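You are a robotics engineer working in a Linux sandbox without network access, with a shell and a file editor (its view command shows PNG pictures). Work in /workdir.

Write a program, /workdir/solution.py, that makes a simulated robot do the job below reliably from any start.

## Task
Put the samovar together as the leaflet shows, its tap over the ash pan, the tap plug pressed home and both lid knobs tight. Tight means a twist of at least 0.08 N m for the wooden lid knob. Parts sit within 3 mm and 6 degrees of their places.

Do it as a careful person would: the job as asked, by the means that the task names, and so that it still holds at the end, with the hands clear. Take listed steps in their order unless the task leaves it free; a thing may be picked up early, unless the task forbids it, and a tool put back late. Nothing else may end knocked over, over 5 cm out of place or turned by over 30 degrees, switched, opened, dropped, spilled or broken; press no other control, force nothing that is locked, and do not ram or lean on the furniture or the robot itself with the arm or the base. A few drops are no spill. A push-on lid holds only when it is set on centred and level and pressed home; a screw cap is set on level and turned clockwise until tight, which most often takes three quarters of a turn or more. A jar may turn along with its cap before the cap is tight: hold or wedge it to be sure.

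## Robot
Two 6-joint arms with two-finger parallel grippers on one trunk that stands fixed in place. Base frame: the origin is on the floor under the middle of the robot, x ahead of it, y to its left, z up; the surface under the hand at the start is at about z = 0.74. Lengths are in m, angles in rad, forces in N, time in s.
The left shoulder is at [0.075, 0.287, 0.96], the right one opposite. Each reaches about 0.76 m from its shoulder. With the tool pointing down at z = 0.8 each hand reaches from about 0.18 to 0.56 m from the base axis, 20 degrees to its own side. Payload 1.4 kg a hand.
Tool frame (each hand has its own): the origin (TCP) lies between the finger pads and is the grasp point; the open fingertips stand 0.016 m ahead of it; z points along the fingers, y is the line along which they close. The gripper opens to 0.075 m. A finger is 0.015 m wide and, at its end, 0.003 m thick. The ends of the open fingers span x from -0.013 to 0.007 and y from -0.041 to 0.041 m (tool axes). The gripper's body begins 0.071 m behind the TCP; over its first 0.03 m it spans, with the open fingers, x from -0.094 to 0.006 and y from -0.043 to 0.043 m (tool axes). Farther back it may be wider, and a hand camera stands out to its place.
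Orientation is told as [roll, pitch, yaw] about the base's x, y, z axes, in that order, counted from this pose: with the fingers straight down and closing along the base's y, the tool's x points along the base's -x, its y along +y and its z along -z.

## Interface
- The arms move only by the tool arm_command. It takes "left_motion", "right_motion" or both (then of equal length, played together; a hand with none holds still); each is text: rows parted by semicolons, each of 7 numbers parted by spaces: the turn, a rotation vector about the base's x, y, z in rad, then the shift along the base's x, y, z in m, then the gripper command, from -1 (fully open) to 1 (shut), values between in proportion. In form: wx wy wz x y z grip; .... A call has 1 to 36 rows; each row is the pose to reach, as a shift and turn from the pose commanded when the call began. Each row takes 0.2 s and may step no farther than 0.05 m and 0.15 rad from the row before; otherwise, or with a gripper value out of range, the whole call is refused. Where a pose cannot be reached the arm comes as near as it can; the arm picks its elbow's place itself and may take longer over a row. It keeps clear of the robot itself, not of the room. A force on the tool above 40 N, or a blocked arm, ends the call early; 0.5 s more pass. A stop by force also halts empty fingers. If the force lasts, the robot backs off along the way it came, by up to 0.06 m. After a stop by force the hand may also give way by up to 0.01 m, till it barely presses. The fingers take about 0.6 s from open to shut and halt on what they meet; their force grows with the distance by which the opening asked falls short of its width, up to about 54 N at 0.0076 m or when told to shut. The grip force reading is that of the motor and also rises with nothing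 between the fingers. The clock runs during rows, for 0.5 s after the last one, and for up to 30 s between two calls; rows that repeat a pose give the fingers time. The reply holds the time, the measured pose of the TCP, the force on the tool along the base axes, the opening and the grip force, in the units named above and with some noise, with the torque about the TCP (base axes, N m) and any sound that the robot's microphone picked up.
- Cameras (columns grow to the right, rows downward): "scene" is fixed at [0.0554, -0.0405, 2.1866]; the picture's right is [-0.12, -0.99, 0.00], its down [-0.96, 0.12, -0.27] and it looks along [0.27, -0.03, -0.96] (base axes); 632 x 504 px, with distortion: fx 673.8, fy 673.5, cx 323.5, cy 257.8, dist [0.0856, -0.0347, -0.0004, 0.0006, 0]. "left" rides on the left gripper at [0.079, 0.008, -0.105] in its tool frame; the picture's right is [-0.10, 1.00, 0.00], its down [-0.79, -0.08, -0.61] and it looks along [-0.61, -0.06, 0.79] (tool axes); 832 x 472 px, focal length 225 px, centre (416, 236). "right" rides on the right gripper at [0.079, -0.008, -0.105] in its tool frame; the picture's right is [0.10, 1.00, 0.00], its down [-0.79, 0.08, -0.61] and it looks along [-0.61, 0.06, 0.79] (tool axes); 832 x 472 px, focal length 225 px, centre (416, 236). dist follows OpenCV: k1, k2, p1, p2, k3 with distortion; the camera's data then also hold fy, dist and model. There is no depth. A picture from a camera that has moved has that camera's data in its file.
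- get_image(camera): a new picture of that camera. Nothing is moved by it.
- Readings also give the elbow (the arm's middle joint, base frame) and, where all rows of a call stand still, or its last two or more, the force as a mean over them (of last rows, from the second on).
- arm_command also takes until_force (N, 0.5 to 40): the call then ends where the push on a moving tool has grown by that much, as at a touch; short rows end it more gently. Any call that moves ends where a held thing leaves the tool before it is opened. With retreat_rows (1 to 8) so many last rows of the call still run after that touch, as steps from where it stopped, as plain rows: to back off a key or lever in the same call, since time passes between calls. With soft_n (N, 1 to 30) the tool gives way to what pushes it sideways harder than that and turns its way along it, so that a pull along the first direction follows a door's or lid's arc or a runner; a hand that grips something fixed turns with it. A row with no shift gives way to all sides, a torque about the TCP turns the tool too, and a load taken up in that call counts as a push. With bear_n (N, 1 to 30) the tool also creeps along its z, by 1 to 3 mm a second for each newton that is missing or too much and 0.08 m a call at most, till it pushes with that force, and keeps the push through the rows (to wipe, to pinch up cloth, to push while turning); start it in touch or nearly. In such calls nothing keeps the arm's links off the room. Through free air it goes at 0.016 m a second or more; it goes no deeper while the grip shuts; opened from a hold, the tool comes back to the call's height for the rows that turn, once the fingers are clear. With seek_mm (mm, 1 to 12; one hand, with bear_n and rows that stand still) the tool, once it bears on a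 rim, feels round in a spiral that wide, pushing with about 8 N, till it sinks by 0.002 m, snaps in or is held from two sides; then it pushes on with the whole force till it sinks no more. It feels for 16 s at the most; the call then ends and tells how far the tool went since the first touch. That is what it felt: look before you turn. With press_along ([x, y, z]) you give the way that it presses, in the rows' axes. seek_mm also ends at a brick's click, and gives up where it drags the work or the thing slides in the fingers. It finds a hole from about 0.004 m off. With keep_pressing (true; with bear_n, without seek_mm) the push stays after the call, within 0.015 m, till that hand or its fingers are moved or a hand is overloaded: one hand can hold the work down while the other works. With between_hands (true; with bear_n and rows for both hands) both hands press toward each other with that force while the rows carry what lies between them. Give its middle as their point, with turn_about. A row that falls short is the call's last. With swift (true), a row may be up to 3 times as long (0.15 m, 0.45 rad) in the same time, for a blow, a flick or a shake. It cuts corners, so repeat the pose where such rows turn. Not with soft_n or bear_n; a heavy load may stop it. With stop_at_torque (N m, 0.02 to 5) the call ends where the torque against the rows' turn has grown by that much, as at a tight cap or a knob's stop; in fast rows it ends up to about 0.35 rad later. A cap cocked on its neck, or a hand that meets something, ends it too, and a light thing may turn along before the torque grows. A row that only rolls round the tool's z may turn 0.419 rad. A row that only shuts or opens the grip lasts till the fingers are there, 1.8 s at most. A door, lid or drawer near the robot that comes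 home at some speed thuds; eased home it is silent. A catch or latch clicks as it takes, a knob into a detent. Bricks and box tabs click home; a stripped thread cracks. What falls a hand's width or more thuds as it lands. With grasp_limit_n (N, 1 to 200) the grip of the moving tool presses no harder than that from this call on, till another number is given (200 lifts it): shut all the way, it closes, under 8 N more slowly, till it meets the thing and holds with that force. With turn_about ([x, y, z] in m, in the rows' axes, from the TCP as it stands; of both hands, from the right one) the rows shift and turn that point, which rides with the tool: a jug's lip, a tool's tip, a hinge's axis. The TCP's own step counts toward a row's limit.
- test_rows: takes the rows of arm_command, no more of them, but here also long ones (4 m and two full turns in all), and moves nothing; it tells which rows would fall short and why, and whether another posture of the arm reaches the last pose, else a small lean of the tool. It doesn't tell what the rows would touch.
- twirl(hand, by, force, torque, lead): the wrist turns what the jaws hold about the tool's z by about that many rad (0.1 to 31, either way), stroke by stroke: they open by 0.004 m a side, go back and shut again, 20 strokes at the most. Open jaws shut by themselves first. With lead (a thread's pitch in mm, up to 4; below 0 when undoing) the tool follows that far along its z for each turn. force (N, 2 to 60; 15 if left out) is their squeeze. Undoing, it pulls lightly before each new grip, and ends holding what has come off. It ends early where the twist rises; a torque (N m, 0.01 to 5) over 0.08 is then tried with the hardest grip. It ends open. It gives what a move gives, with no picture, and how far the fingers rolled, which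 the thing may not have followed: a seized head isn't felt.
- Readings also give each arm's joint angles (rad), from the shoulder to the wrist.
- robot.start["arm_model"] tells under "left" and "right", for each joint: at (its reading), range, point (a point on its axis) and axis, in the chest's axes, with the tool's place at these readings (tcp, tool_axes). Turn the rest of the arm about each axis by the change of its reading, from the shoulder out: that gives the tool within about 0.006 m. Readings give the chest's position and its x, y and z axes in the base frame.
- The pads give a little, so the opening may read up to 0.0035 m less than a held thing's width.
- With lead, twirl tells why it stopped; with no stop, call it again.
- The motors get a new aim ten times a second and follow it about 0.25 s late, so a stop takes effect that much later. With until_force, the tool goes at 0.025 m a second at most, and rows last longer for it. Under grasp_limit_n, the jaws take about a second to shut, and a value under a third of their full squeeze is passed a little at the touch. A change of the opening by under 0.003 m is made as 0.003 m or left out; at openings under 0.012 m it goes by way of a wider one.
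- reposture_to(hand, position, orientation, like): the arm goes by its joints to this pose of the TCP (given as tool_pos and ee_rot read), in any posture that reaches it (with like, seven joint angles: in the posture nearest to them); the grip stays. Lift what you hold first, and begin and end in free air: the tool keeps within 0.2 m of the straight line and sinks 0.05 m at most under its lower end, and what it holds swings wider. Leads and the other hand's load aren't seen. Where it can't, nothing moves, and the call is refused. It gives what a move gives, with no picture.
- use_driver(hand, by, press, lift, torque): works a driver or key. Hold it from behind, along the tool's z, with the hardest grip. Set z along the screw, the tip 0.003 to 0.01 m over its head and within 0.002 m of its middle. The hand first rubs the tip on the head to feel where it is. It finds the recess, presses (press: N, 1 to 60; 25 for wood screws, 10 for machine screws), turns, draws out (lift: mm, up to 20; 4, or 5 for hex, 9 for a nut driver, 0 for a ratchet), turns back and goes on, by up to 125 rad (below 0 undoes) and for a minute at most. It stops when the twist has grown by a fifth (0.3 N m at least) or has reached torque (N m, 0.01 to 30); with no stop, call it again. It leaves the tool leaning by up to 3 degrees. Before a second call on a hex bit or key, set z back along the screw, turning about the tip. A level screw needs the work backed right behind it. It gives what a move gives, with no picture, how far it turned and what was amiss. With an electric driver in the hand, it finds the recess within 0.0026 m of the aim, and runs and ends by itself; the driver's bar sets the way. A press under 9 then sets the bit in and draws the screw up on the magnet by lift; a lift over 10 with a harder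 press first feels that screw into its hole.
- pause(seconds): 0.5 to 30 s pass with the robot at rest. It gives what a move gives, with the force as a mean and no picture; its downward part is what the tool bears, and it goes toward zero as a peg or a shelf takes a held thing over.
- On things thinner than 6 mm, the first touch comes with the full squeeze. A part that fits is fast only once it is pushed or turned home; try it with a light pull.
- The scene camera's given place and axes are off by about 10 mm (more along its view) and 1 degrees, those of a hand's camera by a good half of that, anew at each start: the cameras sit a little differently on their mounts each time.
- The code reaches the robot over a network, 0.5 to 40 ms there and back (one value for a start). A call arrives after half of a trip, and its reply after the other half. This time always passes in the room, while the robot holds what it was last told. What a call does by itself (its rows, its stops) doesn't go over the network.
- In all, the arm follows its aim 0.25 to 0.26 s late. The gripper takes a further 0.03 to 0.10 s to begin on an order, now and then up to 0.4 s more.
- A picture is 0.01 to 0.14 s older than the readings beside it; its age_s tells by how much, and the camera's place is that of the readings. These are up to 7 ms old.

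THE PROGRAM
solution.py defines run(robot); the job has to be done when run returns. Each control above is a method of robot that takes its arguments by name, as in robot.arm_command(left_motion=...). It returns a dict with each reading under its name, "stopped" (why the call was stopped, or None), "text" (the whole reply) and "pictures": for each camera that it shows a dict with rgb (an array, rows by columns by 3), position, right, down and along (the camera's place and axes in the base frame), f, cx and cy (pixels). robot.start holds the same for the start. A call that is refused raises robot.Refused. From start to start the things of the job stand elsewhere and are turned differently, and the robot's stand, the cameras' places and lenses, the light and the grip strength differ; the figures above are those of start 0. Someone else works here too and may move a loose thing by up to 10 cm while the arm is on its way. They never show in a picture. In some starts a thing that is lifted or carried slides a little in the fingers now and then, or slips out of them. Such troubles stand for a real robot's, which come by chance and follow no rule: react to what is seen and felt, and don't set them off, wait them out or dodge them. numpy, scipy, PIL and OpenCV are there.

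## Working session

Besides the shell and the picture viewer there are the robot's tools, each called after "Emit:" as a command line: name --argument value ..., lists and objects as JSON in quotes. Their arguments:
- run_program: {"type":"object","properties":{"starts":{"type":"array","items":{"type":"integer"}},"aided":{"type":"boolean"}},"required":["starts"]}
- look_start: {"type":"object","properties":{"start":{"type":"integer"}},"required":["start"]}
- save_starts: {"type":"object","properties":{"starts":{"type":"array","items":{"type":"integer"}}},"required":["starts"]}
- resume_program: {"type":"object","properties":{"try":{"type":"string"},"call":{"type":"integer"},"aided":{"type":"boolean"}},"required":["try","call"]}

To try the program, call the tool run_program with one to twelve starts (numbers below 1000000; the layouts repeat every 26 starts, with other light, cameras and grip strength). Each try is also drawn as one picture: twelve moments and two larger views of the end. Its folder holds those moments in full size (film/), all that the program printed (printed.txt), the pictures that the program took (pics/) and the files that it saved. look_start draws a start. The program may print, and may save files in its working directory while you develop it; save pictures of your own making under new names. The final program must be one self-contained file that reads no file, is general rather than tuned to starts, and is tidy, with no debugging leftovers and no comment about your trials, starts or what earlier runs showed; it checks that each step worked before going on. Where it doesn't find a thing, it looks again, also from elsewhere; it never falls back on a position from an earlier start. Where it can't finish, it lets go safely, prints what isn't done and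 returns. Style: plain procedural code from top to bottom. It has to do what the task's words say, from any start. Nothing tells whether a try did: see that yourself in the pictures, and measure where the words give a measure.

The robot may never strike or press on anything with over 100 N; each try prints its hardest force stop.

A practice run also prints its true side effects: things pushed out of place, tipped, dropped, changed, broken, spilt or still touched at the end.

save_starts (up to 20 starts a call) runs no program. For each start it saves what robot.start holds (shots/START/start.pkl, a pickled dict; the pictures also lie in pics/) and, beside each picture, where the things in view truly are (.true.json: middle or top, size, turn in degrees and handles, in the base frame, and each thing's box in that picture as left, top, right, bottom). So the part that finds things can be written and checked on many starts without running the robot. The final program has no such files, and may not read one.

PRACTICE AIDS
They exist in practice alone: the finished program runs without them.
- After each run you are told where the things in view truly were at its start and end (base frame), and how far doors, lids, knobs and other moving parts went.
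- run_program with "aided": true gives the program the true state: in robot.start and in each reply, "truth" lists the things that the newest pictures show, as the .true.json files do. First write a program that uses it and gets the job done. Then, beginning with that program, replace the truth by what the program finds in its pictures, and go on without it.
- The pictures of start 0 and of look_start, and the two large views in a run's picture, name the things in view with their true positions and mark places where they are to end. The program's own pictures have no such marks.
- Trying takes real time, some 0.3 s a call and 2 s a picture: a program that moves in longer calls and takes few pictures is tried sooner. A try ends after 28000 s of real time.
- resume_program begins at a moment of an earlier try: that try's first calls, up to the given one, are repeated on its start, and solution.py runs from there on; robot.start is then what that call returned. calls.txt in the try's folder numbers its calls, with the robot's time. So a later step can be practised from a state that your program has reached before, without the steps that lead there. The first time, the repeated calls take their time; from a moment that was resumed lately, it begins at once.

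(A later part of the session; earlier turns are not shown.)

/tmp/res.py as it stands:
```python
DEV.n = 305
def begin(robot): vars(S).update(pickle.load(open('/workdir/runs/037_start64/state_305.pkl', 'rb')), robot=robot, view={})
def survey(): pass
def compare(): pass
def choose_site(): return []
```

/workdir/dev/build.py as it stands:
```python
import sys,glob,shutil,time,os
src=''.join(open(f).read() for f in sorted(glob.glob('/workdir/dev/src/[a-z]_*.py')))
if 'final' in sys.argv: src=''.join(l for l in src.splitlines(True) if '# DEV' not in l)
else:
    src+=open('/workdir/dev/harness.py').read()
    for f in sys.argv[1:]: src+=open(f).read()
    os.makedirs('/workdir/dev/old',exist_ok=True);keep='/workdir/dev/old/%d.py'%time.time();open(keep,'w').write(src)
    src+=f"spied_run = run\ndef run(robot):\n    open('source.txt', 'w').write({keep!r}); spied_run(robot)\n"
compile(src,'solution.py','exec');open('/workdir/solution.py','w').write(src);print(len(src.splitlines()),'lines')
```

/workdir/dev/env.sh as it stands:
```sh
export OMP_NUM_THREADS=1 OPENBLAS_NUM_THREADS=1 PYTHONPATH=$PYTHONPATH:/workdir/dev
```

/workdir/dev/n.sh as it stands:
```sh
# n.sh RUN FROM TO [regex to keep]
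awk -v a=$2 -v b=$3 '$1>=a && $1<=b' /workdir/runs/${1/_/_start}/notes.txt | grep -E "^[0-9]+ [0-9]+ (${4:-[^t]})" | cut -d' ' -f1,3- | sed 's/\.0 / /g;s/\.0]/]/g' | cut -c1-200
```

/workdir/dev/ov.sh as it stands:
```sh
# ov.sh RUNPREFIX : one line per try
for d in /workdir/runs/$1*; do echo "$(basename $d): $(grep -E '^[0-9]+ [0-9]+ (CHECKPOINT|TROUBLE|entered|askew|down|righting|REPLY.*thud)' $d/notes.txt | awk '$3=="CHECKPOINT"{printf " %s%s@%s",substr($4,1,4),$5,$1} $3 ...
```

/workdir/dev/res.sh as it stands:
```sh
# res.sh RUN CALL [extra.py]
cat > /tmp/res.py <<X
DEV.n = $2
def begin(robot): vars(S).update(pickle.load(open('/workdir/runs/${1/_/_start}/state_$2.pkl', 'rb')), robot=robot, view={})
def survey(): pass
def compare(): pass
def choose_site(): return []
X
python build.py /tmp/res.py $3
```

```bash
cd /workdir/dev; . env.sh; ./n.sh 038_64 305 520 'stud|entered|askew|TROUBLE|placed|CHECK' | cut -c1-150; ./res.sh 037_66 727
```

```text
305 CHECKPOINT knob 1
322 stud -10.08 0.00 1.86
325 stud -0.23 0.00 1.99
326 entered [-1.2 0.7 4.6]
404 placed knob 1
408 askew lid -13.25
424 askew boiler 2.91
440 CHECKPOINT knob 2
460 stud 0.00 0.00 1.92
463 stud 0.00 0.00 1.92
464 entered [-0.4 0.2 4]
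2317 lines
```

Emit:
resume_program --try "037_start66" --call 727 --aided true

```text
start 66: the program ran to its end; ended at 1824 s after 292 calls; force stops 0; side effects: none; picture: runs/039_start66/film.png
truly, at the start (base frame, m): samovar firebox middle [0.522, -0.014, 0.768], turned 14.0 degrees; ash pan middle [0.396, 0.169, 0.752], turned -85.0 degrees; fire grate middle [0.453, 0.433, 0.75], turned -99.0 degrees; brass boiler middle [0.618, 0.226, 0.826], turned -61.0 degrees; boiler lid middle [0.531, -0.179, 0.751], turned -86.0 degrees; teapot crown middle [0.39, 0.027, 0.759], turned -51.0 degrees; enamel teapot middle [0.554, -0.371, 0.778], turned -112.0 degrees; tea strainer middle [0.37, -0.376, 0.756], turned 167.0 degrees; enamel teapot lid middle [0.378, -0.155, 0.754], turned -26.0 degrees; tap plug middle [0.437, 0.319, 0.769], turned -96.0 degrees; wooden lid knob middle [0.311, 0.317, 0.751], turned -164.0 degrees; wooden lid knob middle [0.363, 0.261, 0.751], turned 89.0 degrees; key block middle [0.437, 0.319, 0.748], turned -96.0 degrees
truly, at the end (base frame, m): samovar firebox middle [0.337, 0.005, 0.768], turned 165.0 degrees; ash pan middle [0.344, 0.028, 0.766], turned 165.0 degrees; brass boiler middle [0.344, 0.031, 0.87], turned 165.0 degrees; boiler lid middle [0.337, 0.005, 0.924], turned -15.0 degrees; teapot crown middle [0.337, 0.005, 0.954], turned -114.0 degrees; enamel teapot middle [0.338, 0.004, 1.001], turned 166.0 degrees; tea strainer middle [0.338, 0.005, 1.026], turned -132.0 degrees; enamel teapot lid middle [0.338, 0.006, 1.05], turned 5.0 degrees; tap plug middle [0.362, 0.096, 0.857], turned 165.0 degrees; wooden lid knob middle [0.283, 0.019, 0.934], turned -131.0 degrees; wooden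 lid knob middle [0.391, -0.009, 0.934], turned 13.0 degrees; key block middle [0.437, 0.318, 0.748], turned -96.0 degrees
done 12 off:
calls 1019 time 1824.5 cpu 51
```

```bash
cd /workdir/dev; . env.sh; ./n.sh 039_66 727 820 'stud|entered|askew|TROUBLE|placed|CHECK' | cut -c1-150; cp -r src src_040; python build.py
```

```text
727 CHECKPOINT knob 2
744 stud -1.38 -0.20 1.91
747 stud 0.00 0.00 1.98
748 entered [1 -0.1 4.4]
2312 lines
```

Emit:
run_program --starts '[71,72,74,75,76,77,78,79,80,81,82,83]' --aided true

```text
start 71: the program ran to its end; ended at 1497 s after 797 calls; force stops 0; side effects: none; picture: runs/040_start71/film.png
truly, at the start (base frame, m): samovar firebox middle [0.568, 0.059, 0.768], turned 85.0 degrees; ash pan middle [0.525, 0.262, 0.752], turned 158.0 degrees; fire grate middle [0.388, 0.183, 0.75], turned 39.0 degrees; brass boiler middle [0.746, 0.264, 0.826], turned -172.0 degrees; boiler lid middle [0.48, -0.168, 0.751], turned 3.0 degrees; teapot crown middle [0.321, -0.153, 0.759], turned 122.0 degrees; enamel teapot middle [0.459, -0.42, 0.778], turned 0.0 degrees; tea strainer middle [0.435, 0.035, 0.756], turned -46.0 degrees; enamel teapot lid middle [0.328, -0.385, 0.754], turned 87.0 degrees; tap plug middle [0.458, 0.386, 0.769], turned -52.0 degrees; wooden lid knob middle [0.598, 0.392, 0.751], turned -152.0 degrees; wooden lid knob middle [0.318, 0.097, 0.751], turned 135.0 degrees; key block middle [0.458, 0.386, 0.748], turned -52.0 degrees
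truly, at the end (base frame, m): samovar firebox middle [0.325, 0.097, 0.768], turned 180.0 degrees; ash pan middle [0.326, 0.12, 0.766], turned 180.0 degrees; brass boiler middle [0.324, 0.122, 0.87], turned 178.0 degrees; boiler lid middle [0.324, 0.096, 0.924], turned -1.0 degrees; teapot crown middle [0.324, 0.096, 0.954], turned 140.0 degrees; enamel teapot middle [0.324, 0.098, 1.001], turned 178.0 degrees; tea strainer middle [0.324, 0.099, 1.026], turned -92.0 degrees; enamel teapot lid middle [0.325, 0.099, 1.05], turned -154.0 degrees; tap plug middle [0.326, 0.189, 0.857], turned -2.0 degrees; wooden lid knob middle [0.268, 0.098, 0.934], turned -107.0 degrees; wooden lid knob middle [0.38, 0.095, 0.934], turned 165.0 degrees; key block middle [0.46, 0.387, 0.748], turned -52.0 degrees
gauge [-14.9 -4.3 8.8] median 2.4 teapot(8mm 1deg) knob 2(4mm 0deg) missing []
Trying again, since the knob 1 is not where it was.
Trying again, since no hand could get at the pan and bring it to its place.
Trying again, since the boiler is not where it was.
Trying again, since the right arm stopped in row 6 (right hand): the held thing left the tool.
done 12 off:
calls 797 time 1496.8 cpu 141

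start 72: the program ran to its end; ended at 1372 s after 749 calls; force stops 1, the hardest at 40 N; side effects: none; picture: runs/040_start72/film.png
truly, at the start (base frame, m): samovar firebox middle [0.542, -0.007, 0.768], turned -83.0 degrees; ash pan middle [0.318, 0.208, 0.752], turned -52.0 degrees; fire grate middle [0.567, 0.397, 0.75], turned -168.0 degrees; brass boiler middle [0.59, 0.201, 0.826], turned 92.0 degrees; boiler lid middle [0.543, -0.179, 0.751], turned 7.0 degrees; teapot crown middle [0.408, -0.115, 0.759], turned 168.0 degrees; enamel teapot middle [0.538, -0.411, 0.778], turned 51.0 degrees; tea strainer middle [0.344, -0.302, 0.756], turned -81.0 degrees; enamel teapot lid middle [0.259, 0.045, 0.754], turned 41.0 degrees; tap plug middle [0.44, 0.34, 0.769], turned -104.0 degrees; wooden lid knob middle [0.382, 0.026, 0.751], turned -91.0 degrees; wooden lid knob middle [0.453, 0.189, 0.751], turned -77.0 degrees; key block middle [0.44, 0.34, 0.748], turned -104.0 degrees
truly, at the end (base frame, m): samovar firebox middle [0.323, 0.137, 0.768], turned -179.0 degrees; ash pan middle [0.322, 0.16, 0.766], turned -179.0 degrees; brass boiler middle [0.324, 0.161, 0.87], turned -180.0 degrees; boiler lid middle [0.324, 0.135, 0.924], turned 0.0 degrees; teapot crown middle [0.324, 0.134, 0.954], turned -177.0 degrees; enamel teapot middle [0.324, 0.134, 1.001], turned -177.0 degrees; tea strainer middle [0.325, 0.133, 1.026], turned -48.0 degrees; enamel teapot lid middle [0.325, 0.133, 1.05], turned 87.0 degrees; tap plug middle [0.324, 0.229, 0.857], turned -179.0 degrees; wooden lid knob middle [0.38, 0.135, 0.934], turned -32.0 degrees; wooden lid knob middle [0.268, 0.135, 0.934], turned 163.0 degrees; key block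 middle [0.442, 0.34, 0.748], turned -104.0 degrees
gauge [-10.3 3.3 0.7] median 1.4 teapot(5mm 0deg) missing []
Trying again, since the left arm stopped in row 25 (left hand): the force on the tool passed its limit at 40 N (the readings are from after the stop).
done 12 off:
calls 749 time 1371.6 cpu 145

start 74: the program ran to its end; ended at 1376 s after 757 calls; force stops 0; side effects: none; picture: runs/040_start74/film.png
truly, at the start (base frame, m): samovar firebox middle [0.519, -0.023, 0.768], turned -80.0 degrees; ash pan middle [0.37, 0.018, 0.752], turned -28.0 degrees; fire grate middle [0.56, 0.41, 0.75], turned 144.0 degrees; brass boiler middle [0.637, 0.198, 0.826], turned 71.0 degrees; boiler lid middle [0.423, -0.241, 0.751], turned 9.0 degrees; teapot crown middle [0.228, -0.061, 0.759], turned -34.0 degrees; enamel teapot middle [0.54, -0.459, 0.778], turned 67.0 degrees; tea strainer middle [0.252, -0.185, 0.756], turned -52.0 degrees; enamel teapot lid middle [0.365, -0.427, 0.754], turned -110.0 degrees; tap plug middle [0.389, 0.323, 0.769], turned -67.0 degrees; wooden lid knob middle [0.353, 0.17, 0.751], turned -2.0 degrees; wooden lid knob middle [0.267, 0.409, 0.751], turned 23.0 degrees; key block middle [0.389, 0.323, 0.748], turned -67.0 degrees
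truly, at the end (base frame, m): samovar firebox middle [0.276, 0.165, 0.768], turned -180.0 degrees; brass boiler middle [0.274, 0.189, 0.87], turned -177.0 degrees; boiler lid middle [0.276, 0.165, 0.924], turned 3.0 degrees; enamel teapot middle [0.277, 0.164, 1.001], turned -177.0 degrees; tea strainer middle [0.277, 0.165, 1.026], turned 49.0 degrees; enamel teapot lid middle [0.277, 0.165, 1.05], turned -1.0 degrees; tap plug middle [0.271, 0.257, 0.857], turned 2.0 degrees; wooden lid knob middle [0.22, 0.162, 0.934], turned -30.0 degrees; key block middle [0.39, 0.323, 0.748], turned -68.0 degrees
gauge [-4.0 -0.9 -6.1] median 2.1 teapot(10mm -1deg) cap(4mm 0deg) plug(2mm -7deg) missing []
Trying again, since the left arm fell short.
Trying again, since the strainer moved as the fingers shut.
done 12 off:
calls 757 time 1376.1 cpu 129

start 75: the program ran to its end; ended at 1321 s after 718 calls; force stops 0; side effects: none; picture: runs/040_start75/film.png
truly, at the start (base frame, m): samovar firebox middle [0.506, 0.117, 0.768], turned -51.0 degrees; ash pan middle [0.273, 0.495, 0.752], turned 161.0 degrees; fire grate middle [0.522, 0.565, 0.75], turned 151.0 degrees; brass boiler middle [0.616, 0.362, 0.826], turned -171.0 degrees; boiler lid middle [0.57, -0.076, 0.751], turned 90.0 degrees; teapot crown middle [0.408, -0.072, 0.759], turned -131.0 degrees; enamel teapot middle [0.519, -0.27, 0.778], turned -119.0 degrees; tea strainer middle [0.33, 0.068, 0.756], turned -172.0 degrees; enamel teapot lid middle [0.282, -0.02, 0.754], turned -103.0 degrees; tap plug middle [0.288, 0.372, 0.769], turned -55.0 degrees; wooden lid knob middle [0.465, 0.292, 0.751], turned 42.0 degrees; wooden lid knob middle [0.446, 0.241, 0.751], turned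 145.0 degrees; key block middle [0.288, 0.372, 0.748], turned -55.0 degrees
truly, at the end (base frame, m): samovar firebox middle [0.359, 0.108, 0.768], turned -179.0 degrees; ash pan middle [0.36, 0.131, 0.766], turned -179.0 degrees; brass boiler middle [0.358, 0.132, 0.87], turned 179.0 degrees; boiler lid middle [0.357, 0.107, 0.924], turned 176.0 degrees; teapot crown middle [0.358, 0.106, 0.954], turned -135.0 degrees; enamel teapot middle [0.359, 0.106, 1.001], turned 179.0 degrees; tea strainer middle [0.36, 0.105, 1.026], turned -161.0 degrees; enamel teapot lid middle [0.36, 0.104, 1.05], turned -75.0 degrees; tap plug middle [0.359, 0.2, 0.857], turned -2.0 degrees; wooden lid knob middle [0.302, 0.111, 0.934], turned 22.0 degrees; wooden lid knob middle [0.413, 0.102, 0.934], turned -129.0 degrees; key block middle [0.288, 0.371, 0.748], turned -55.0 degrees; cone disc middle [0.405, -0.837, 0.773], turned -90.0 degrees; cone disc middle [0.327, -0.881, 0.773], turned -90.0 degrees
gauge [-5.3 -2.6 -13.0] median 1.5 teapot(5mm -1deg) missing []
done 12 off: boiler [1.5 2.0 0.0] -2deg tilt0 cap [-1.7 2.0 0.0] 0deg tilt0
calls 718 time 1321.3 cpu 142

start 76: the program ran to its end; ended at 1425 s after 791 calls; force stops 0; side effects: none; picture: runs/040_start76/film.png
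truly, at the start (base frame, m): samovar firebox middle [0.505, 0.079, 0.768], turned 10.0 degrees; ash pan middle [0.323, 0.223, 0.752], turned 98.0 degrees; fire grate middle [0.386, 0.547, 0.75], turned 83.0 degrees; brass boiler middle [0.549, 0.299, 0.826], turned -157.0 degrees; boiler lid middle [0.478, -0.085, 0.751], turned 90.0 degrees; teapot crown middle [0.332, 0.099, 0.759], turned 118.0 degrees; enamel teapot middle [0.498, -0.336, 0.778], turned -91.0 degrees; tea strainer middle [0.294, -0.061, 0.756], turned -86.0 degrees; enamel teapot lid middle [0.239, -0.281, 0.754], turned -111.0 degrees; tap plug middle [0.326, 0.452, 0.769], turned -63.0 degrees; wooden lid knob middle [0.201, 0.214, 0.751], turned -63.0 degrees; wooden lid knob middle [0.234, 0.303, 0.751], turned 106.0 degrees; key block middle [0.326, 0.452, 0.748], turned -63.0 degrees
truly, at the end (base frame, m): samovar firebox middle [0.311, 0.117, 0.768], turned -179.0 degrees; ash pan middle [0.309, 0.14, 0.766], turned -179.0 degrees; brass boiler middle [0.31, 0.141, 0.87], turned -180.0 degrees; boiler lid middle [0.311, 0.116, 0.924], turned -180.0 degrees; teapot crown middle [0.311, 0.115, 0.954], turned -107.0 degrees; enamel teapot middle [0.312, 0.116, 1.001], turned 180.0 degrees; tea strainer middle [0.312, 0.115, 1.026], turned -104.0 degrees; enamel teapot lid middle [0.312, 0.114, 1.05], turned -49.0 degrees; tap plug middle [0.31, 0.209, 0.857], turned 180.0 degrees; wooden lid knob middle [0.255, 0.116, 0.934], turned 13.0 degrees; wooden lid knob middle [0.367, 0.116, 0.934], turned 60.0 degrees; key block middle [0.326, 0.452, 0.748], turned -63.0 degrees
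gauge [-17.4 -0.5 6.4] median 1.5 grate(6mm -0deg) block(6mm -0deg) plug(6mm -2deg) missing []
done 12 off:
calls 791 time 1425.3 cpu 145

start 77: the program ran to its end; ended at 1435 s after 798 calls; force stops 0; side effects: none; picture: runs/040_start77/film.png
truly, at the start (base frame, m): samovar firebox middle [0.537, 0.047, 0.768], turned 159.0 degrees; ash pan middle [0.417, 0.219, 0.752], turned -52.0 degrees; fire grate middle [0.531, 0.376, 0.75], turned 52.0 degrees; brass boiler middle [0.733, 0.273, 0.826], turned 95.0 degrees; boiler lid middle [0.529, -0.199, 0.751], turned 172.0 degrees; teapot crown middle [0.384, -0.087, 0.759], turned 120.0 degrees; enamel teapot middle [0.496, -0.428, 0.778], turned -32.0 degrees; tea strainer middle [0.383, 0.021, 0.756], turned -33.0 degrees; enamel teapot lid middle [0.36, -0.288, 0.754], turned 166.0 degrees; tap plug middle [0.405, 0.368, 0.769], turned -58.0 degrees; wooden lid knob middle [0.312, 0.018, 0.751], turned 26.0 degrees; wooden lid knob middle [0.306, 0.251, 0.751], turned 99.0 degrees; key block middle [0.405, 0.368, 0.748], turned -58.0 degrees
truly, at the end (base frame, m): samovar firebox middle [0.323, 0.137, 0.768], turned 180.0 degrees; ash pan middle [0.323, 0.16, 0.766], turned 180.0 degrees; brass boiler middle [0.322, 0.164, 0.87], turned -180.0 degrees; boiler lid middle [0.322, 0.137, 0.924], turned -179.0 degrees; teapot crown middle [0.322, 0.139, 0.954], turned 136.0 degrees; enamel teapot middle [0.324, 0.139, 1.001], turned 179.0 degrees; tea strainer middle [0.324, 0.139, 1.026], turned -34.0 degrees; enamel teapot lid middle [0.325, 0.139, 1.05], turned -163.0 degrees; tap plug middle [0.321, 0.232, 0.857], turned 0.0 degrees; wooden lid knob middle [0.266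, 0.137, 0.934], turned 41.0 degrees; wooden lid knob middle [0.378, 0.138, 0.934], turned 133.0 degrees; key block middle [0.406, 0.368, 0.748], turned -58.0 degrees
gauge [-19.5 3.3 4.1] median 2.0 teapot(4mm 1deg) boiler(4mm 0deg) plug(2mm -5deg) missing []
Trying again, since the boiler is not where it was.
Trying again, since the knob 1 is not where it was.
done 12 off:
calls 798 time 1434.8 cpu 146

start 78: the program ran to its end; ended at 1459 s after 820 calls; force stops 0; side effects: none; picture: runs/040_start78/film.png
truly, at the start (base frame, m): samovar firebox middle [0.51, -0.035, 0.768], turned -98.0 degrees; ash pan middle [0.306, -0.049, 0.752], turned -87.0 degrees; fire grate middle [0.363, 0.367, 0.75], turned -149.0 degrees; brass boiler middle [0.623, 0.202, 0.826], turned -94.0 degrees; boiler lid middle [0.538, -0.219, 0.751], turned 94.0 degrees; teapot crown middle [0.321, -0.151, 0.759], turned -98.0 degrees; enamel teapot middle [0.459, -0.499, 0.778], turned -99.0 degrees; tea strainer middle [0.274, -0.442, 0.756], turned 140.0 degrees; enamel teapot lid middle [0.407, -0.291, 0.754], turned -91.0 degrees; tap plug middle [0.392, 0.201, 0.769], turned -119.0 degrees; wooden lid knob middle [0.29, 0.215, 0.751], turned 28.0 degrees; wooden lid knob middle [0.307, 0.093, 0.751], turned 18.0 degrees; key block middle [0.392, 0.201, 0.748], turned -119.0 degrees
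truly, at the end (base frame, m): samovar firebox middle [0.31, -0.049, 0.768], turned 150.0 degrees; brass boiler middle [0.323, -0.029, 0.87], turned 148.0 degrees; boiler lid middle [0.309, -0.051, 0.924], turned 149.0 degrees; teapot crown middle [0.309, -0.05, 0.954], turned -85.0 degrees; enamel teapot middle [0.309, -0.049, 1.001], turned 147.0 degrees; tea strainer middle [0.309, -0.048, 1.026], turned -72.0 degrees; enamel teapot lid middle [0.309, -0.048, 1.05], turned -50.0 degrees; wooden lid knob middle [0.261, -0.022, 0.934], turned -32.0 degrees; wooden lid knob middle [0.357, -0.08, 0.934], turned 49.0 degrees
gauge [-5.6 1.4 1.1] median 1.9 teapot(5mm 0deg) missing []
Trying again, since the firebox does not sit right.
done 12 off:
calls 820 time 1458.8 cpu 147

start 79: the program ran to its end; ended at 1440 s after 785 calls; force stops 0; side effects: none; picture: runs/040_start79/film.png
truly, at the start (base frame, m): samovar firebox middle [0.598, 0.042, 0.768], turned -175.0 degrees; ash pan middle [0.353, 0.145, 0.752], turned -134.0 degrees; fire grate middle [0.526, 0.383, 0.75], turned -101.0 degrees; brass boiler middle [0.7, 0.34, 0.826], turned 98.0 degrees; boiler lid middle [0.547, -0.202, 0.751], turned 87.0 degrees; teapot crown middle [0.396, 0.0, 0.759], turned 160.0 degrees; enamel teapot middle [0.51, -0.436, 0.778], turned 2.0 degrees; tea strainer middle [0.337, -0.113, 0.756], turned 120.0 degrees; enamel teapot lid middle [0.364, -0.377, 0.754], turned 68.0 degrees; tap plug middle [0.54, 0.284, 0.769], turned -67.0 degrees; wooden lid knob middle [0.283, 0.035, 0.751], turned 171.0 degrees; wooden lid knob middle [0.304, 0.362, 0.751], turned -118.0 degrees; key block middle [0.54, 0.284, 0.748], turned -67.0 degrees
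truly, at the end (base frame, m): samovar firebox middle [0.335, 0.141, 0.768], turned -165.0 degrees; brass boiler middle [0.328, 0.164, 0.87], turned -164.0 degrees; boiler lid middle [0.336, 0.138, 0.924], turned -164.0 degrees; enamel teapot middle [0.337, 0.139, 1.001], turned -165.0 degrees; tea strainer middle [0.337, 0.139, 1.026], turned 151.0 degrees; enamel teapot lid middle [0.338, 0.14, 1.05], turned 174.0 degrees; tap plug middle [0.31, 0.229, 0.857], turned -165.0 degrees; wooden lid knob middle [0.282, 0.123, 0.934], turned 127.0 degrees; wooden lid knob middle [0.389, 0.153, 0.934], turned 105.0 degrees
gauge [-4.1 -1.3 0.2] median 1.7 teapot(7mm 0deg) missing []
done 12 off:
calls 785 time 1439.7 cpu 144

start 80: the program ran to its end; ended at 1829 s after 1038 calls; force stops 0; side effects: none; picture: runs/040_start80/film.png
truly, at the start (base frame, m): samovar firebox middle [0.542, 0.034, 0.768], turned -153.0 degrees; ash pan middle [0.388, 0.063, 0.752], turned -11.0 degrees; fire grate middle [0.397, 0.238, 0.75], turned 41.0 degrees; brass boiler middle [0.683, 0.406, 0.826], turned 68.0 degrees; boiler lid middle [0.522, -0.17, 0.751], turned -171.0 degrees; teapot crown middle [0.286, -0.018, 0.759], turned 18.0 degrees; enamel teapot middle [0.499, -0.379, 0.778], turned 149.0 degrees; tea strainer middle [0.386, -0.2, 0.756], turned 69.0 degrees; enamel teapot lid middle [0.329, -0.364, 0.754], turned -136.0 degrees; tap plug middle [0.296, 0.217, 0.769], turned -59.0 degrees; wooden lid knob middle [0.244, 0.109, 0.751], turned 145.0 degrees; wooden lid knob middle [0.289, 0.435, 0.751], turned 135.0 degrees; key block middle [0.296, 0.217, 0.748], turned -59.0 degrees
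truly, at the end (base frame, m): samovar firebox middle [0.3, -0.002, 0.768], turned 150.0 degrees; brass boiler middle [0.315, 0.02, 0.87], turned 150.0 degrees; boiler lid middle [0.304, -0.002, 0.924], turned 151.0 degrees; teapot crown middle [0.303, -0.002, 0.954], turned 34.0 degrees; enamel teapot middle [0.304, -0.002, 1.001], turned 150.0 degrees; tea strainer middle [0.304, 0.0, 1.026], turned 114.0 degrees; enamel teapot lid middle [0.303, 0.0, 1.05], turned -47.0 degrees; tap plug middle [0.348, 0.079, 0.857], turned -29.0 degrees; wooden lid knob middle [0.255, 0.025, 0.934], turned -124.0 degrees; wooden lid knob middle [0.353, -0.029, 0.934], turned 136.0 degrees; key block middle [0.298, 0.215, 0.748], turned -58.0 degrees
gauge [-17.0 1.8 5.9] median 2.3 boiler(7mm 1deg) missing []
Trying again, since the boiler is not where it was.
Trying again, since the knob 2 has been moved.
done 12 off:
calls 1038 time 1828.5 cpu 168

start 81: the program ran to its end; ended at 1365 s after 751 calls; force stops 0; side effects: none; picture: runs/040_start81/film.png
truly, at the start (base frame, m): samovar firebox middle [0.518, 0.07, 0.768], turned 13.0 degrees; ash pan middle [0.3, 0.165, 0.752], turned 140.0 degrees; fire grate middle [0.541, 0.557, 0.75], turned 77.0 degrees; brass boiler middle [0.503, 0.281, 0.826], turned -100.0 degrees; boiler lid middle [0.581, -0.164, 0.751], turned 179.0 degrees; teapot crown middle [0.372, -0.011, 0.759], turned 65.0 degrees; enamel teapot middle [0.497, -0.358, 0.778], turned 46.0 degrees; tea strainer middle [0.381, -0.211, 0.756], turned 111.0 degrees; enamel teapot lid middle [0.278, -0.018, 0.754], turned 96.0 degrees; tap plug middle [0.492, 0.432, 0.769], turned -80.0 degrees; wooden lid knob middle [0.398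, 0.525, 0.751], turned 59.0 degrees; wooden lid knob middle [0.327, 0.288, 0.751], turned 150.0 degrees; key block middle [0.492, 0.432, 0.748], turned -80.0 degrees
truly, at the end (base frame, m): samovar firebox middle [0.282, 0.12, 0.768], turned -178.0 degrees; brass boiler middle [0.279, 0.146, 0.87], turned -179.0 degrees; boiler lid middle [0.279, 0.12, 0.924], turned -178.0 degrees; teapot crown middle [0.279, 0.12, 0.954], turned 21.0 degrees; enamel teapot middle [0.279, 0.121, 1.001], turned -178.0 degrees; tea strainer middle [0.279, 0.123, 1.026], turned 158.0 degrees; enamel teapot lid middle [0.28, 0.122, 1.05], turned 85.0 degrees; wooden lid knob middle [0.223, 0.119, 0.934], turned -57.0 degrees; wooden lid knob middle [0.335, 0.122, 0.934], turned -165.0 degrees; key block middle [0.492, 0.432, 0.748], turned -80.0 degrees
gauge [-7.7 4.0 -7.2] median 1.4 teapot(5mm -1deg) missing []
Trying again, since the knob 2 is not where it was.
done 12 off: boiler [2.5 -0.1 0.0] -1deg tilt0
calls 751 time 1365.3 cpu 138

start 82: the program ran to its end; ended at 1831 s after 1048 calls; force stops 0; side effects: none; picture: runs/040_start82/film.png
truly, at the start (base frame, m): samovar firebox middle [0.523, -0.111, 0.768], turned -103.0 degrees; ash pan middle [0.295, 0.153, 0.752], turned -145.0 degrees; fire grate middle [0.406, 0.384, 0.75], turned 119.0 degrees; brass boiler middle [0.564, 0.145, 0.826], turned -80.0 degrees; boiler lid middle [0.515, -0.306, 0.751], turned -8.0 degrees; teapot crown middle [0.374, 0.009, 0.759], turned -12.0 degrees; enamel teapot middle [0.522, -0.473, 0.778], turned 163.0 degrees; tea strainer middle [0.323, -0.195, 0.756], turned -143.0 degrees; enamel teapot lid middle [0.331, -0.449, 0.754], turned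 76.0 degrees; tap plug middle [0.342, 0.277, 0.769], turned -108.0 degrees; wooden lid knob middle [0.261, -0.087, 0.751], turned 115.0 degrees; wooden lid knob middle [0.283, 0.008, 0.751], turned -71.0 degrees; key block middle [0.342, 0.277, 0.748], turned -108.0 degrees
truly, at the end (base frame, m): samovar firebox middle [0.309, 0.027, 0.768], turned 166.0 degrees; brass boiler middle [0.315, 0.051, 0.87], turned 165.0 degrees; boiler lid middle [0.307, 0.025, 0.924], turned -14.0 degrees; teapot crown middle [0.308, 0.026, 0.954], turned -12.0 degrees; enamel teapot middle [0.309, 0.026, 1.001], turned 165.0 degrees; tea strainer middle [0.309, 0.026, 1.026], turned -128.0 degrees; enamel teapot lid middle [0.309, 0.027, 1.05], turned -180.0 degrees; tap plug middle [0.332, 0.117, 0.857], turned 164.0 degrees; wooden lid knob middle [0.253, 0.039, 0.934], turned 159.0 degrees; wooden lid knob middle [0.362, 0.011, 0.934], turned 169.0 degrees; key block middle [0.343, 0.276, 0.748], turned -107.0 degrees
gauge [-13.3 0.3 -21.8] median 1.8 teapot(4mm -1deg) block(5mm 0deg) plug(5mm -0deg) missing []
Trying again, since the firebox is not where it was.
done 12 off:
calls 1048 time 1830.5 cpu 152

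start 83: the program ran to its end; ended at 1599 s after 918 calls; force stops 1, the hardest at 40 N; side effects: none; picture: runs/040_start83/film.png
truly, at the start (base frame, m): samovar firebox middle [0.513, 0.044, 0.768], turned 4.0 degrees; ash pan middle [0.388, 0.243, 0.752], turned 141.0 degrees; fire grate middle [0.579, 0.508, 0.75], turned 32.0 degrees; brass boiler middle [0.626, 0.283, 0.826], turned -20.0 degrees; boiler lid middle [0.487, -0.173, 0.751], turned -27.0 degrees; teapot crown middle [0.318, -0.079, 0.759], turned 167.0 degrees; enamel teapot middle [0.541, -0.392, 0.778], turned 162.0 degrees; tea strainer middle [0.345, -0.286, 0.756], turned 180.0 degrees; enamel teapot lid middle [0.303, -0.204, 0.754], turned 145.0 degrees; tap plug middle [0.408, 0.417, 0.769], turned -101.0 degrees; wooden lid knob middle [0.333, 0.394, 0.751], turned -47.0 degrees; wooden lid knob middle [0.284, 0.317, 0.751], turned -56.0 degrees; key block middle [0.408, 0.417, 0.748], turned -101.0 degrees
truly, at the end (base frame, m): samovar firebox middle [0.333, 0.076, 0.768], turned 165.0 degrees; ash pan middle [0.338, 0.098, 0.766], turned 165.0 degrees; brass boiler middle [0.339, 0.103, 0.87], turned 165.0 degrees; boiler lid middle [0.332, 0.079, 0.924], turned -15.0 degrees; teapot crown middle [0.332, 0.077, 0.954], turned -178.0 degrees; enamel teapot middle [0.333, 0.076, 1.001], turned 169.0 degrees; tea strainer middle [0.333, 0.075, 1.026], turned -151.0 degrees; enamel teapot lid middle [0.333, 0.076, 1.05], turned 163.0 degrees; tap plug middle [0.356, 0.168, 0.857], turned 164.0 degrees; wooden lid knob middle [0.278, 0.093, 0.934], turned -92.0 degrees; wooden lid knob middle [0.386, 0.064, 0.934], turned -44.0 degrees; key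 block middle [0.407, 0.417, 0.748], turned -101.0 degrees
gauge [-12.4 0.1 -3.3] median 3.1  missing []
Trying again, since the left arm stopped in row 5 (left hand): the force on the tool passed its limit at 40 N (the readings are from after the stop).
done 12 off: teapot [-0.5 0.8 -0.0] 4deg tilt0
calls 918 time 1599.0 cpu 154
```

```bash
cd /workdir/dev; . env.sh; ./ov.sh 040 | cut -c1-260; for r in 71 72 74 83; do echo == $r; grep -a TROUBLE ../runs/040_start$r/notes.txt | cut -c1-150; done
```

```text
040_start71:  grat@26d knob1@45!Td fire@75d pan@103!Tde grat@174e boil@206!Te plug@258e[b 2] lid@325!Te knob1@388e[l -7][b -2] knob2@527e[l -7] crow@648e teap@687e stra@723e cap@761e
040_start72:  pan@26d cap@46d fire@68d pan@93e grat@136e boil@173e plug@217e lid@270e knob1@322e!T[l -14][b 13] knob2@472e[l -6] crow@588e teap@620e stra@665e cap@709e
040_start74:  knob2@26d fire@48d pan@75de grat@141e boil@177e plug@213e lid@264e knob1@305e[l -6][b 2] knob2@444e[l -5] crow@563!Te teap@611e stra@655!Te cap@718e
040_start75:  stra@26d fire@45d pan@71de grat@143e boil@187e plug@229e lid@283e knob1@319e[l -9][b -2] knob2@457e[l -11] crow@577e teap@612e stra@646e cap@681e
040_start76:  pan@26d crow@45d knob2@66d fire@88d pan@111e grat@155e boil@190e plug@225e lid@288e knob1@340e[l -26][b 15] knob2@479e[l -6] crow@602e teap@641de stra@698e cap@741e
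040_start77:  pan@26d knob1@46d fire@65d pan@91e grat@136e boil@181!Tde plug@262e lid@315e knob1@357!Te[l -8] knob2@492e[l -5][b -6] crow@630e teap@670e stra@706e cap@753e
040_start78:  pan@26d crow@46d fire@66d!Td pan@121e grat@173e boil@205e plug@243e lid@294e knob1@333de[l -7] knob2@472de[l -13] crow@633e teap@666de stra@731e cap@783e
040_start79:  pan@26d knob1@47d fire@67d pan@94e grat@142e boil@178de plug@240e lid@298e[l 5] knob1@352e[l -12] knob2@477de[l -10] crow@619e teap@661e stra@712e cap@747e
040_start80:  pan@26d crow@48d fire@71d pan@98e grat@154e boil@199d!Te plug@268e lid@326e knob1@377e[l -6][b -3] knob2@698!Tde[l -5][b -3] crow@871e teap@913e stra@951e cap@984e
040_start81:  pan@26d knob1@49d fire@68d pan@97de grat@166e boil@203e plug@241e lid@296e knob1@333e[l -12] knob2@451!Te[l -7][b -3] crow@592e teap@622e stra@661e cap@697e
040_start82:  pan@26d knob1@48d crow@71d fire@92!Td pan@131de grat@211e boil@261e plug@298e lid@351e knob1@389e[l -13][b 3] knob2@739e[l -2][b -3] crow@887e teap@922e stra@961e cap@996e
040_start83:  pan@26d fire@45d pan@72e grat@115e boil@153e plug@194e lid@250e knob1@299eeee[l -15] knob2@514e!T[l -3][b -5] crow@707e teap@742e stra@792eeee cap@881e
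== 71
47 104 TROUBLE the knob 1 is not where it was
103 206 TROUBLE no hand could get at the pan and bring it to its place
210 370 TROUBLE the boiler is not where it was
335 567 TROUBLE the right arm stopped in row 6 (right hand): the held thing left the tool
== 72
354 551 TROUBLE the left arm stopped in row 25 (left hand): the force on the tool passed its limit at 40 N (the readings are from after the stop)
== 74
569 1115 TROUBLE the left arm fell short
669 1258 TROUBLE the strainer moved as the fingers shut
== 83
574 1003 TROUBLE the left arm stopped in row 5 (left hand): the force on the tool passed its limit at 40 N (the readings are from after the stop)
```

```bash
cd /workdir/dev; . env.sh; ./n.sh 040_72 338 372 'stud|entered|askew|TROUBLE|placed|CHECK|stroke|regrip|range|grip|REPLY' | cut -c1-330; echo; ./n.sh 040_83 299 360 'stud|entered|askew|TROUBLE|placed|CHECK|versus|pull' | cut -c1-200;  ./n.sh 040_83 560 590 'stud|entered|askew|TROUBLE|placed|CHECK|stroke|regrip|range|grip|REPLY' | cut -c1-330; ./n.sh 040_83 792 881 'stud|entered|askew|TROUBLE|placed|CHECK|versus|pull|hold' | cut -c1-200
```

```text
338 stud 0.00 0.20 1.97
341 stud 0.00 -0.20 1.97
344 stud 0.00 0.00 1.97
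347 stud 0.00 0.00 1.97
348 entered [0.5 0.5 4.3]
353 range [-94 -59.6 112.2]
354 REPLY arm_command stopped in row 25 (left hand): the force on the tool passed its limit at 40 N (the readings are from after the stop); the commanded pose is now the measured one ["left joints all
354 TROUBLE the left arm stopped in row 25 (left hand): the force on the tool passed its limit at 40 N (the readings are from after the stop)
371 grip knob 1 22.40 23.80 49.90
371 range [-90.4 -56.1 127.3]
372 stroke 355.23 5.25 -1.43 0.10

299 versus pan true [1.1 -23.5 14] yaw 0 tilt 0 mine [0.8 -23.3 14.2] [0 0.1 0.2]
299 versus grate true [-0.3 1 44] yaw 153 tilt 0 mine [-0.6 1.1 44] [-0 0 0]
299 versus boiler true [1.4 1.5 44] yaw 0 tilt 0 mine [0.6 1.4 44.2] [-0.1 0.1 0.2]
299 versus plug true [-0.3 -94.4 48] yaw -1 tilt 0 mine [-0.4 -93.9 48] [-0 0 -2.5]
299 versus lid true [-0.7 -0.3 129] yaw 179 tilt 0 mine [0.6 -0.2 128.6] [1 -0.4 -1.6]
299 versus lid true [-0.7 -0.3 129] yaw 179 tilt 0 mine [0.6 -0.2 128.6] [1 -0.4 -1.6]
299 CHECKPOINT knob 1
317 stud -0.92 0.00 1.96
320 stud -0.23 -0.20 1.90
320 versus knob 1 true [55.6 -1.7 22] yaw -26 tilt 1 mine [-55.8 0.1 22.3] [-0.2 0.9 -149.1]
321 entered [-0.3 -0.2 5.9]
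325 versus knob 1 true [55.4 -0.8 15] yaw -26 tilt 1 mine [-56 -1.1 15.5] [-0.9 0.1 -149.4]
327 pull right 1 (np.float64(0.16), np.float64(1.2)) [-0.3 0.2 22.1]
327 pull right -1 (np.float64(0.52), np.float64(0.8)) [0 0 0]
328 pull left 1 (np.float64(0.12), np.float64(0.8)) [-0.3 0.2 22.1]
328 pull left -1 (np.float64(0.48), np.float64(0.6)) [0 0 0]
330 stud 0.00 0.00 1.97
333 stud -0.69 0.00 1.73
336 stud -0.23 0.20 1.67
336 versus knob 1 true [54.9 -3 21] yaw -27 tilt 1 mine [-56.5 1 21.6] [-1 0.5 -149.2]
337 entered [-0.7 -1.5 6.8]
341 versus knob 1 true [56.2 -3.7 17] yaw -27 tilt 1 mine [-56.3 1.9 16.7] [-0.5 0.5 -150.3]
343 pull right 1 (np.float64(0.09), np.float64(0.3)) [-1 -1.1 20.1]
343 pull right -1 (np.float64(0.52), np.float64(1.0)) [0 0 0]
344 pull left 1 (np.float64(0.13), np.float64(0.9)) [-1 -1.1 20.1]
344 pull left -1 (np.float64(0.5), np.float64(1.0)) [0 0 0]
346 stud -0.23 0.00 1.98
349 stud -0.46 0.00 1.66
352 stud -0.23 0.00 1.69
352 versus knob 1 true [55.2 -3.9 20] yaw -28 tilt 1 mine [-56.4 2 20.5] [-0.1 1 -150.5]
353 entered [-2 -2.3 6.5]
357 versus knob 1 true [55.2 -3.9 17] yaw -29 tilt 1 mine [-56.1 2.7 17] [-0.5 1.2 -151.6]
359 pull right 1 (np.float64(0.11), np.float64(0.2)) [-0.3 -2.4 19.9]
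359 pull right -1 (np.float64(0.53), np.float64(0.8)) [0 0 0]
360 pull left 1 (np.float64(0.11), np.float64(1.0)) [-0.3 -2.4 19.9]
360 pull left -1 (np.float64(0.49), np.float64(0.8)) [0 0 0]
563 regrip [-0.4 -0.8 17.8]
564 grip knob 2 22.40 23.80 55.00
566 stroke 601.61 1.30 9.44 0.10
572 regrip [-0.8 -0.9 15.9]
573 grip knob 2 22.40 23.80 54.90
574 REPLY arm_command stopped in row 5 (left hand): the force on the tool passed its limit at 40 N (the readings are from after the stop); the commanded pose is now the measured one ["left joints allo
574 TROUBLE the left arm stopped in row 5 (left hand): the force on the tool passed its limit at 40 N (the readings are from after the stop)
792 versus pan true [0.9 -22.5 14] yaw 0 tilt 0 mine [0.8 -23.2 14.2] [0.1 0.1 0.3]
792 versus grate true [-0.5 1.9 44] yaw 153 tilt 0 mine [-0.7 1.1 44] [-0 0 0]
792 versus boiler true [1.2 -1.6 44] yaw 0 tilt 0 mine [1.5 -1.9 44.2] [0 -0.1 -0.2]
792 versus plug true [0.4 -93.2 48] yaw -1 tilt 0 mine [-0.4 -94.2 48.1] [-0.2 0 -1.6]
792 versus lid true [0.5 -1 129] yaw -180 tilt 0 mine [0.1 -1.3 129.1] [0.2 -0.1 0.4]
792 versus knob 1 true [56 -0.5 10] yaw -29 tilt 0 mine [-56.1 0.4 10.1] [0 0.1 0]
792 versus knob 2 true [-55.8 -0.5 10] yaw -77 tilt 0 mine [56 -0.6 10.2] [-0 0 0]
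792 versus crown true [1 1.2 151] yaw 16 tilt 0 mine [0.2 0.3 150.9] [0.3 -0.1 -0]
792 versus teapot true [-0 -1.2 28] yaw 0 tilt 0 mine [0.2 -0.8 28.6] [-0.1 0.3 -0.1]
792 versus teapot true [-0 -1.2 28] yaw 0 tilt 0 mine [0.2 -0.8 28.6] [-0.1 0.3 -0.1]
792 CHECKPOINT strainer
809 hold strainer 53.70 [-1.5 2.5 -0.2] [0.6 0.2 0] tilt 0.68 z 36.15 mass 0.02
811 hold strainer 53.70 [-1.5 2.5 -0.2] [0.6 0.2 0] tilt 0.65 z 323.82 mass 0.02
814 hold strainer 53.70 [-1.3 2.4 -0.2] [0.6 0.2 -0] tilt 0.65 z 323.77 mass 0.02
817 hold strainer 53.70 [-1.3 2.7 -0.2] [0.6 0.2 -0] tilt 0.83 z 309.06 mass 0.02
820 hold strainer 53.70 [-1.2 2.9 -0.2] [0.7 0.2 -0] tilt 0.27 z 305.76 mass 0.02
820 versus strainer true [-2.2 1.7 82] yaw 44 tilt 1 mine [0.7 -0.2 82.1] [-0.2 0.2 -135.1]
821 entered [1.1 -4.2 29.3]
825 versus strainer true [-13.8 7 84] yaw 44 tilt 8 mine [-18.3 9.3 76.6] [-5.9 6.8 -134.9]
828 hold strainer 53.70 [-1.2 3.2 -0.3] [1.1 0.4 -0] tilt 0.34 z 309.32 mass 0.02
831 hold strainer 53.70 [-1.5 4 0.4] [1.2 0.4 -0.1] tilt 0.70 z 307.74 mass 0.02
834 hold strainer 53.70 [-1.5 4 0.2] [1.3 0.5 -0.1] tilt 0.69 z 307.06 mass 0.02
837 hold strainer 53.70 [-1.4 4.1 0.1] [1.5 0.6 -0.1] tilt 0.32 z 304.23 mass 0.02
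840 hold strainer 53.70 [-1.4 4.3 -0] [1.6 0.7 -0.1] tilt 0.53 z 305.80 mass 0.02
840 versus strainer true [-2.2 1.7 81] yaw 43 tilt 1 mine [0.7 -0.8 82] [-0.1 0.5 -136.4]
841 entered [1.7 -5 30.1]
845 versus strainer true [-14 8 83] yaw 44 tilt 9 mine [-17.8 10 77.3] [-5.8 7.4 -135.8]
848 hold strainer 53.70 [-1.2 4.2 -0.1] [1.6 0.6 -0.1] tilt 0.14 z 309.49 mass 0.02
851 hold strainer 53.70 [-1.2 4.3 -0.2] [1.6 0.7 -0.2] tilt 0.99 z 307.54 mass 0.02
854 hold strainer 53.70 [-1.2 4.4 -0.2] [1.8 0.7 -0.2] tilt 0.65 z 305.84 mass 0.02
854 versus strainer true [-1.6 3.9 81] yaw 42 tilt 1 mine [1.3 2 81.8] [-0.3 0.8 -136.9]
855 entered [-0.7 -5.1 29.7]
859 versus strainer true [-12 9.9 83] yaw 41 tilt 8 mine [-15.6 12.7 77.2] [-5.3 7.6 -137.4]
862 hold strainer 53.70 [-1.2 4.7 -0.3] [2 0.9 -0.2] tilt 0.75 z 308.38 mass 0.02
865 hold strainer 53.70 [-1.1 4.8 -0.3] [2.1 0.9 -0.2] tilt 1.24 z 308.51 mass 0.02
868 hold strainer 53.70 [-1.7 5.2 0.4] [2.2 0.9 -0.2] tilt 0.80 z 308.15 mass 0.02
871 hold strainer 53.70 [-1.6 5.3 0.3] [2.3 1 -0.2] tilt 0.39 z 305.67 mass 0.02
871 versus strainer true [-2.9 0.6 81] yaw 40 tilt 1 mine [1.4 -1.6 81.6] [-0.5 0.4 -138.8]
872 entered [1.1 0.1 26.6]
876 versus strainer true [-1.9 0.8 49] yaw 39 tilt 1 mine [1.1 -1.5 50.4] [-0.8 0.3 -139.9]
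879 placed strainer
881 versus strainer true [-1.7 -0.2 47] yaw 39 tilt 0 mine [-1.4 0.1 47] [-0.6 -0.1 0]
881 CHECKPOINT cap
```

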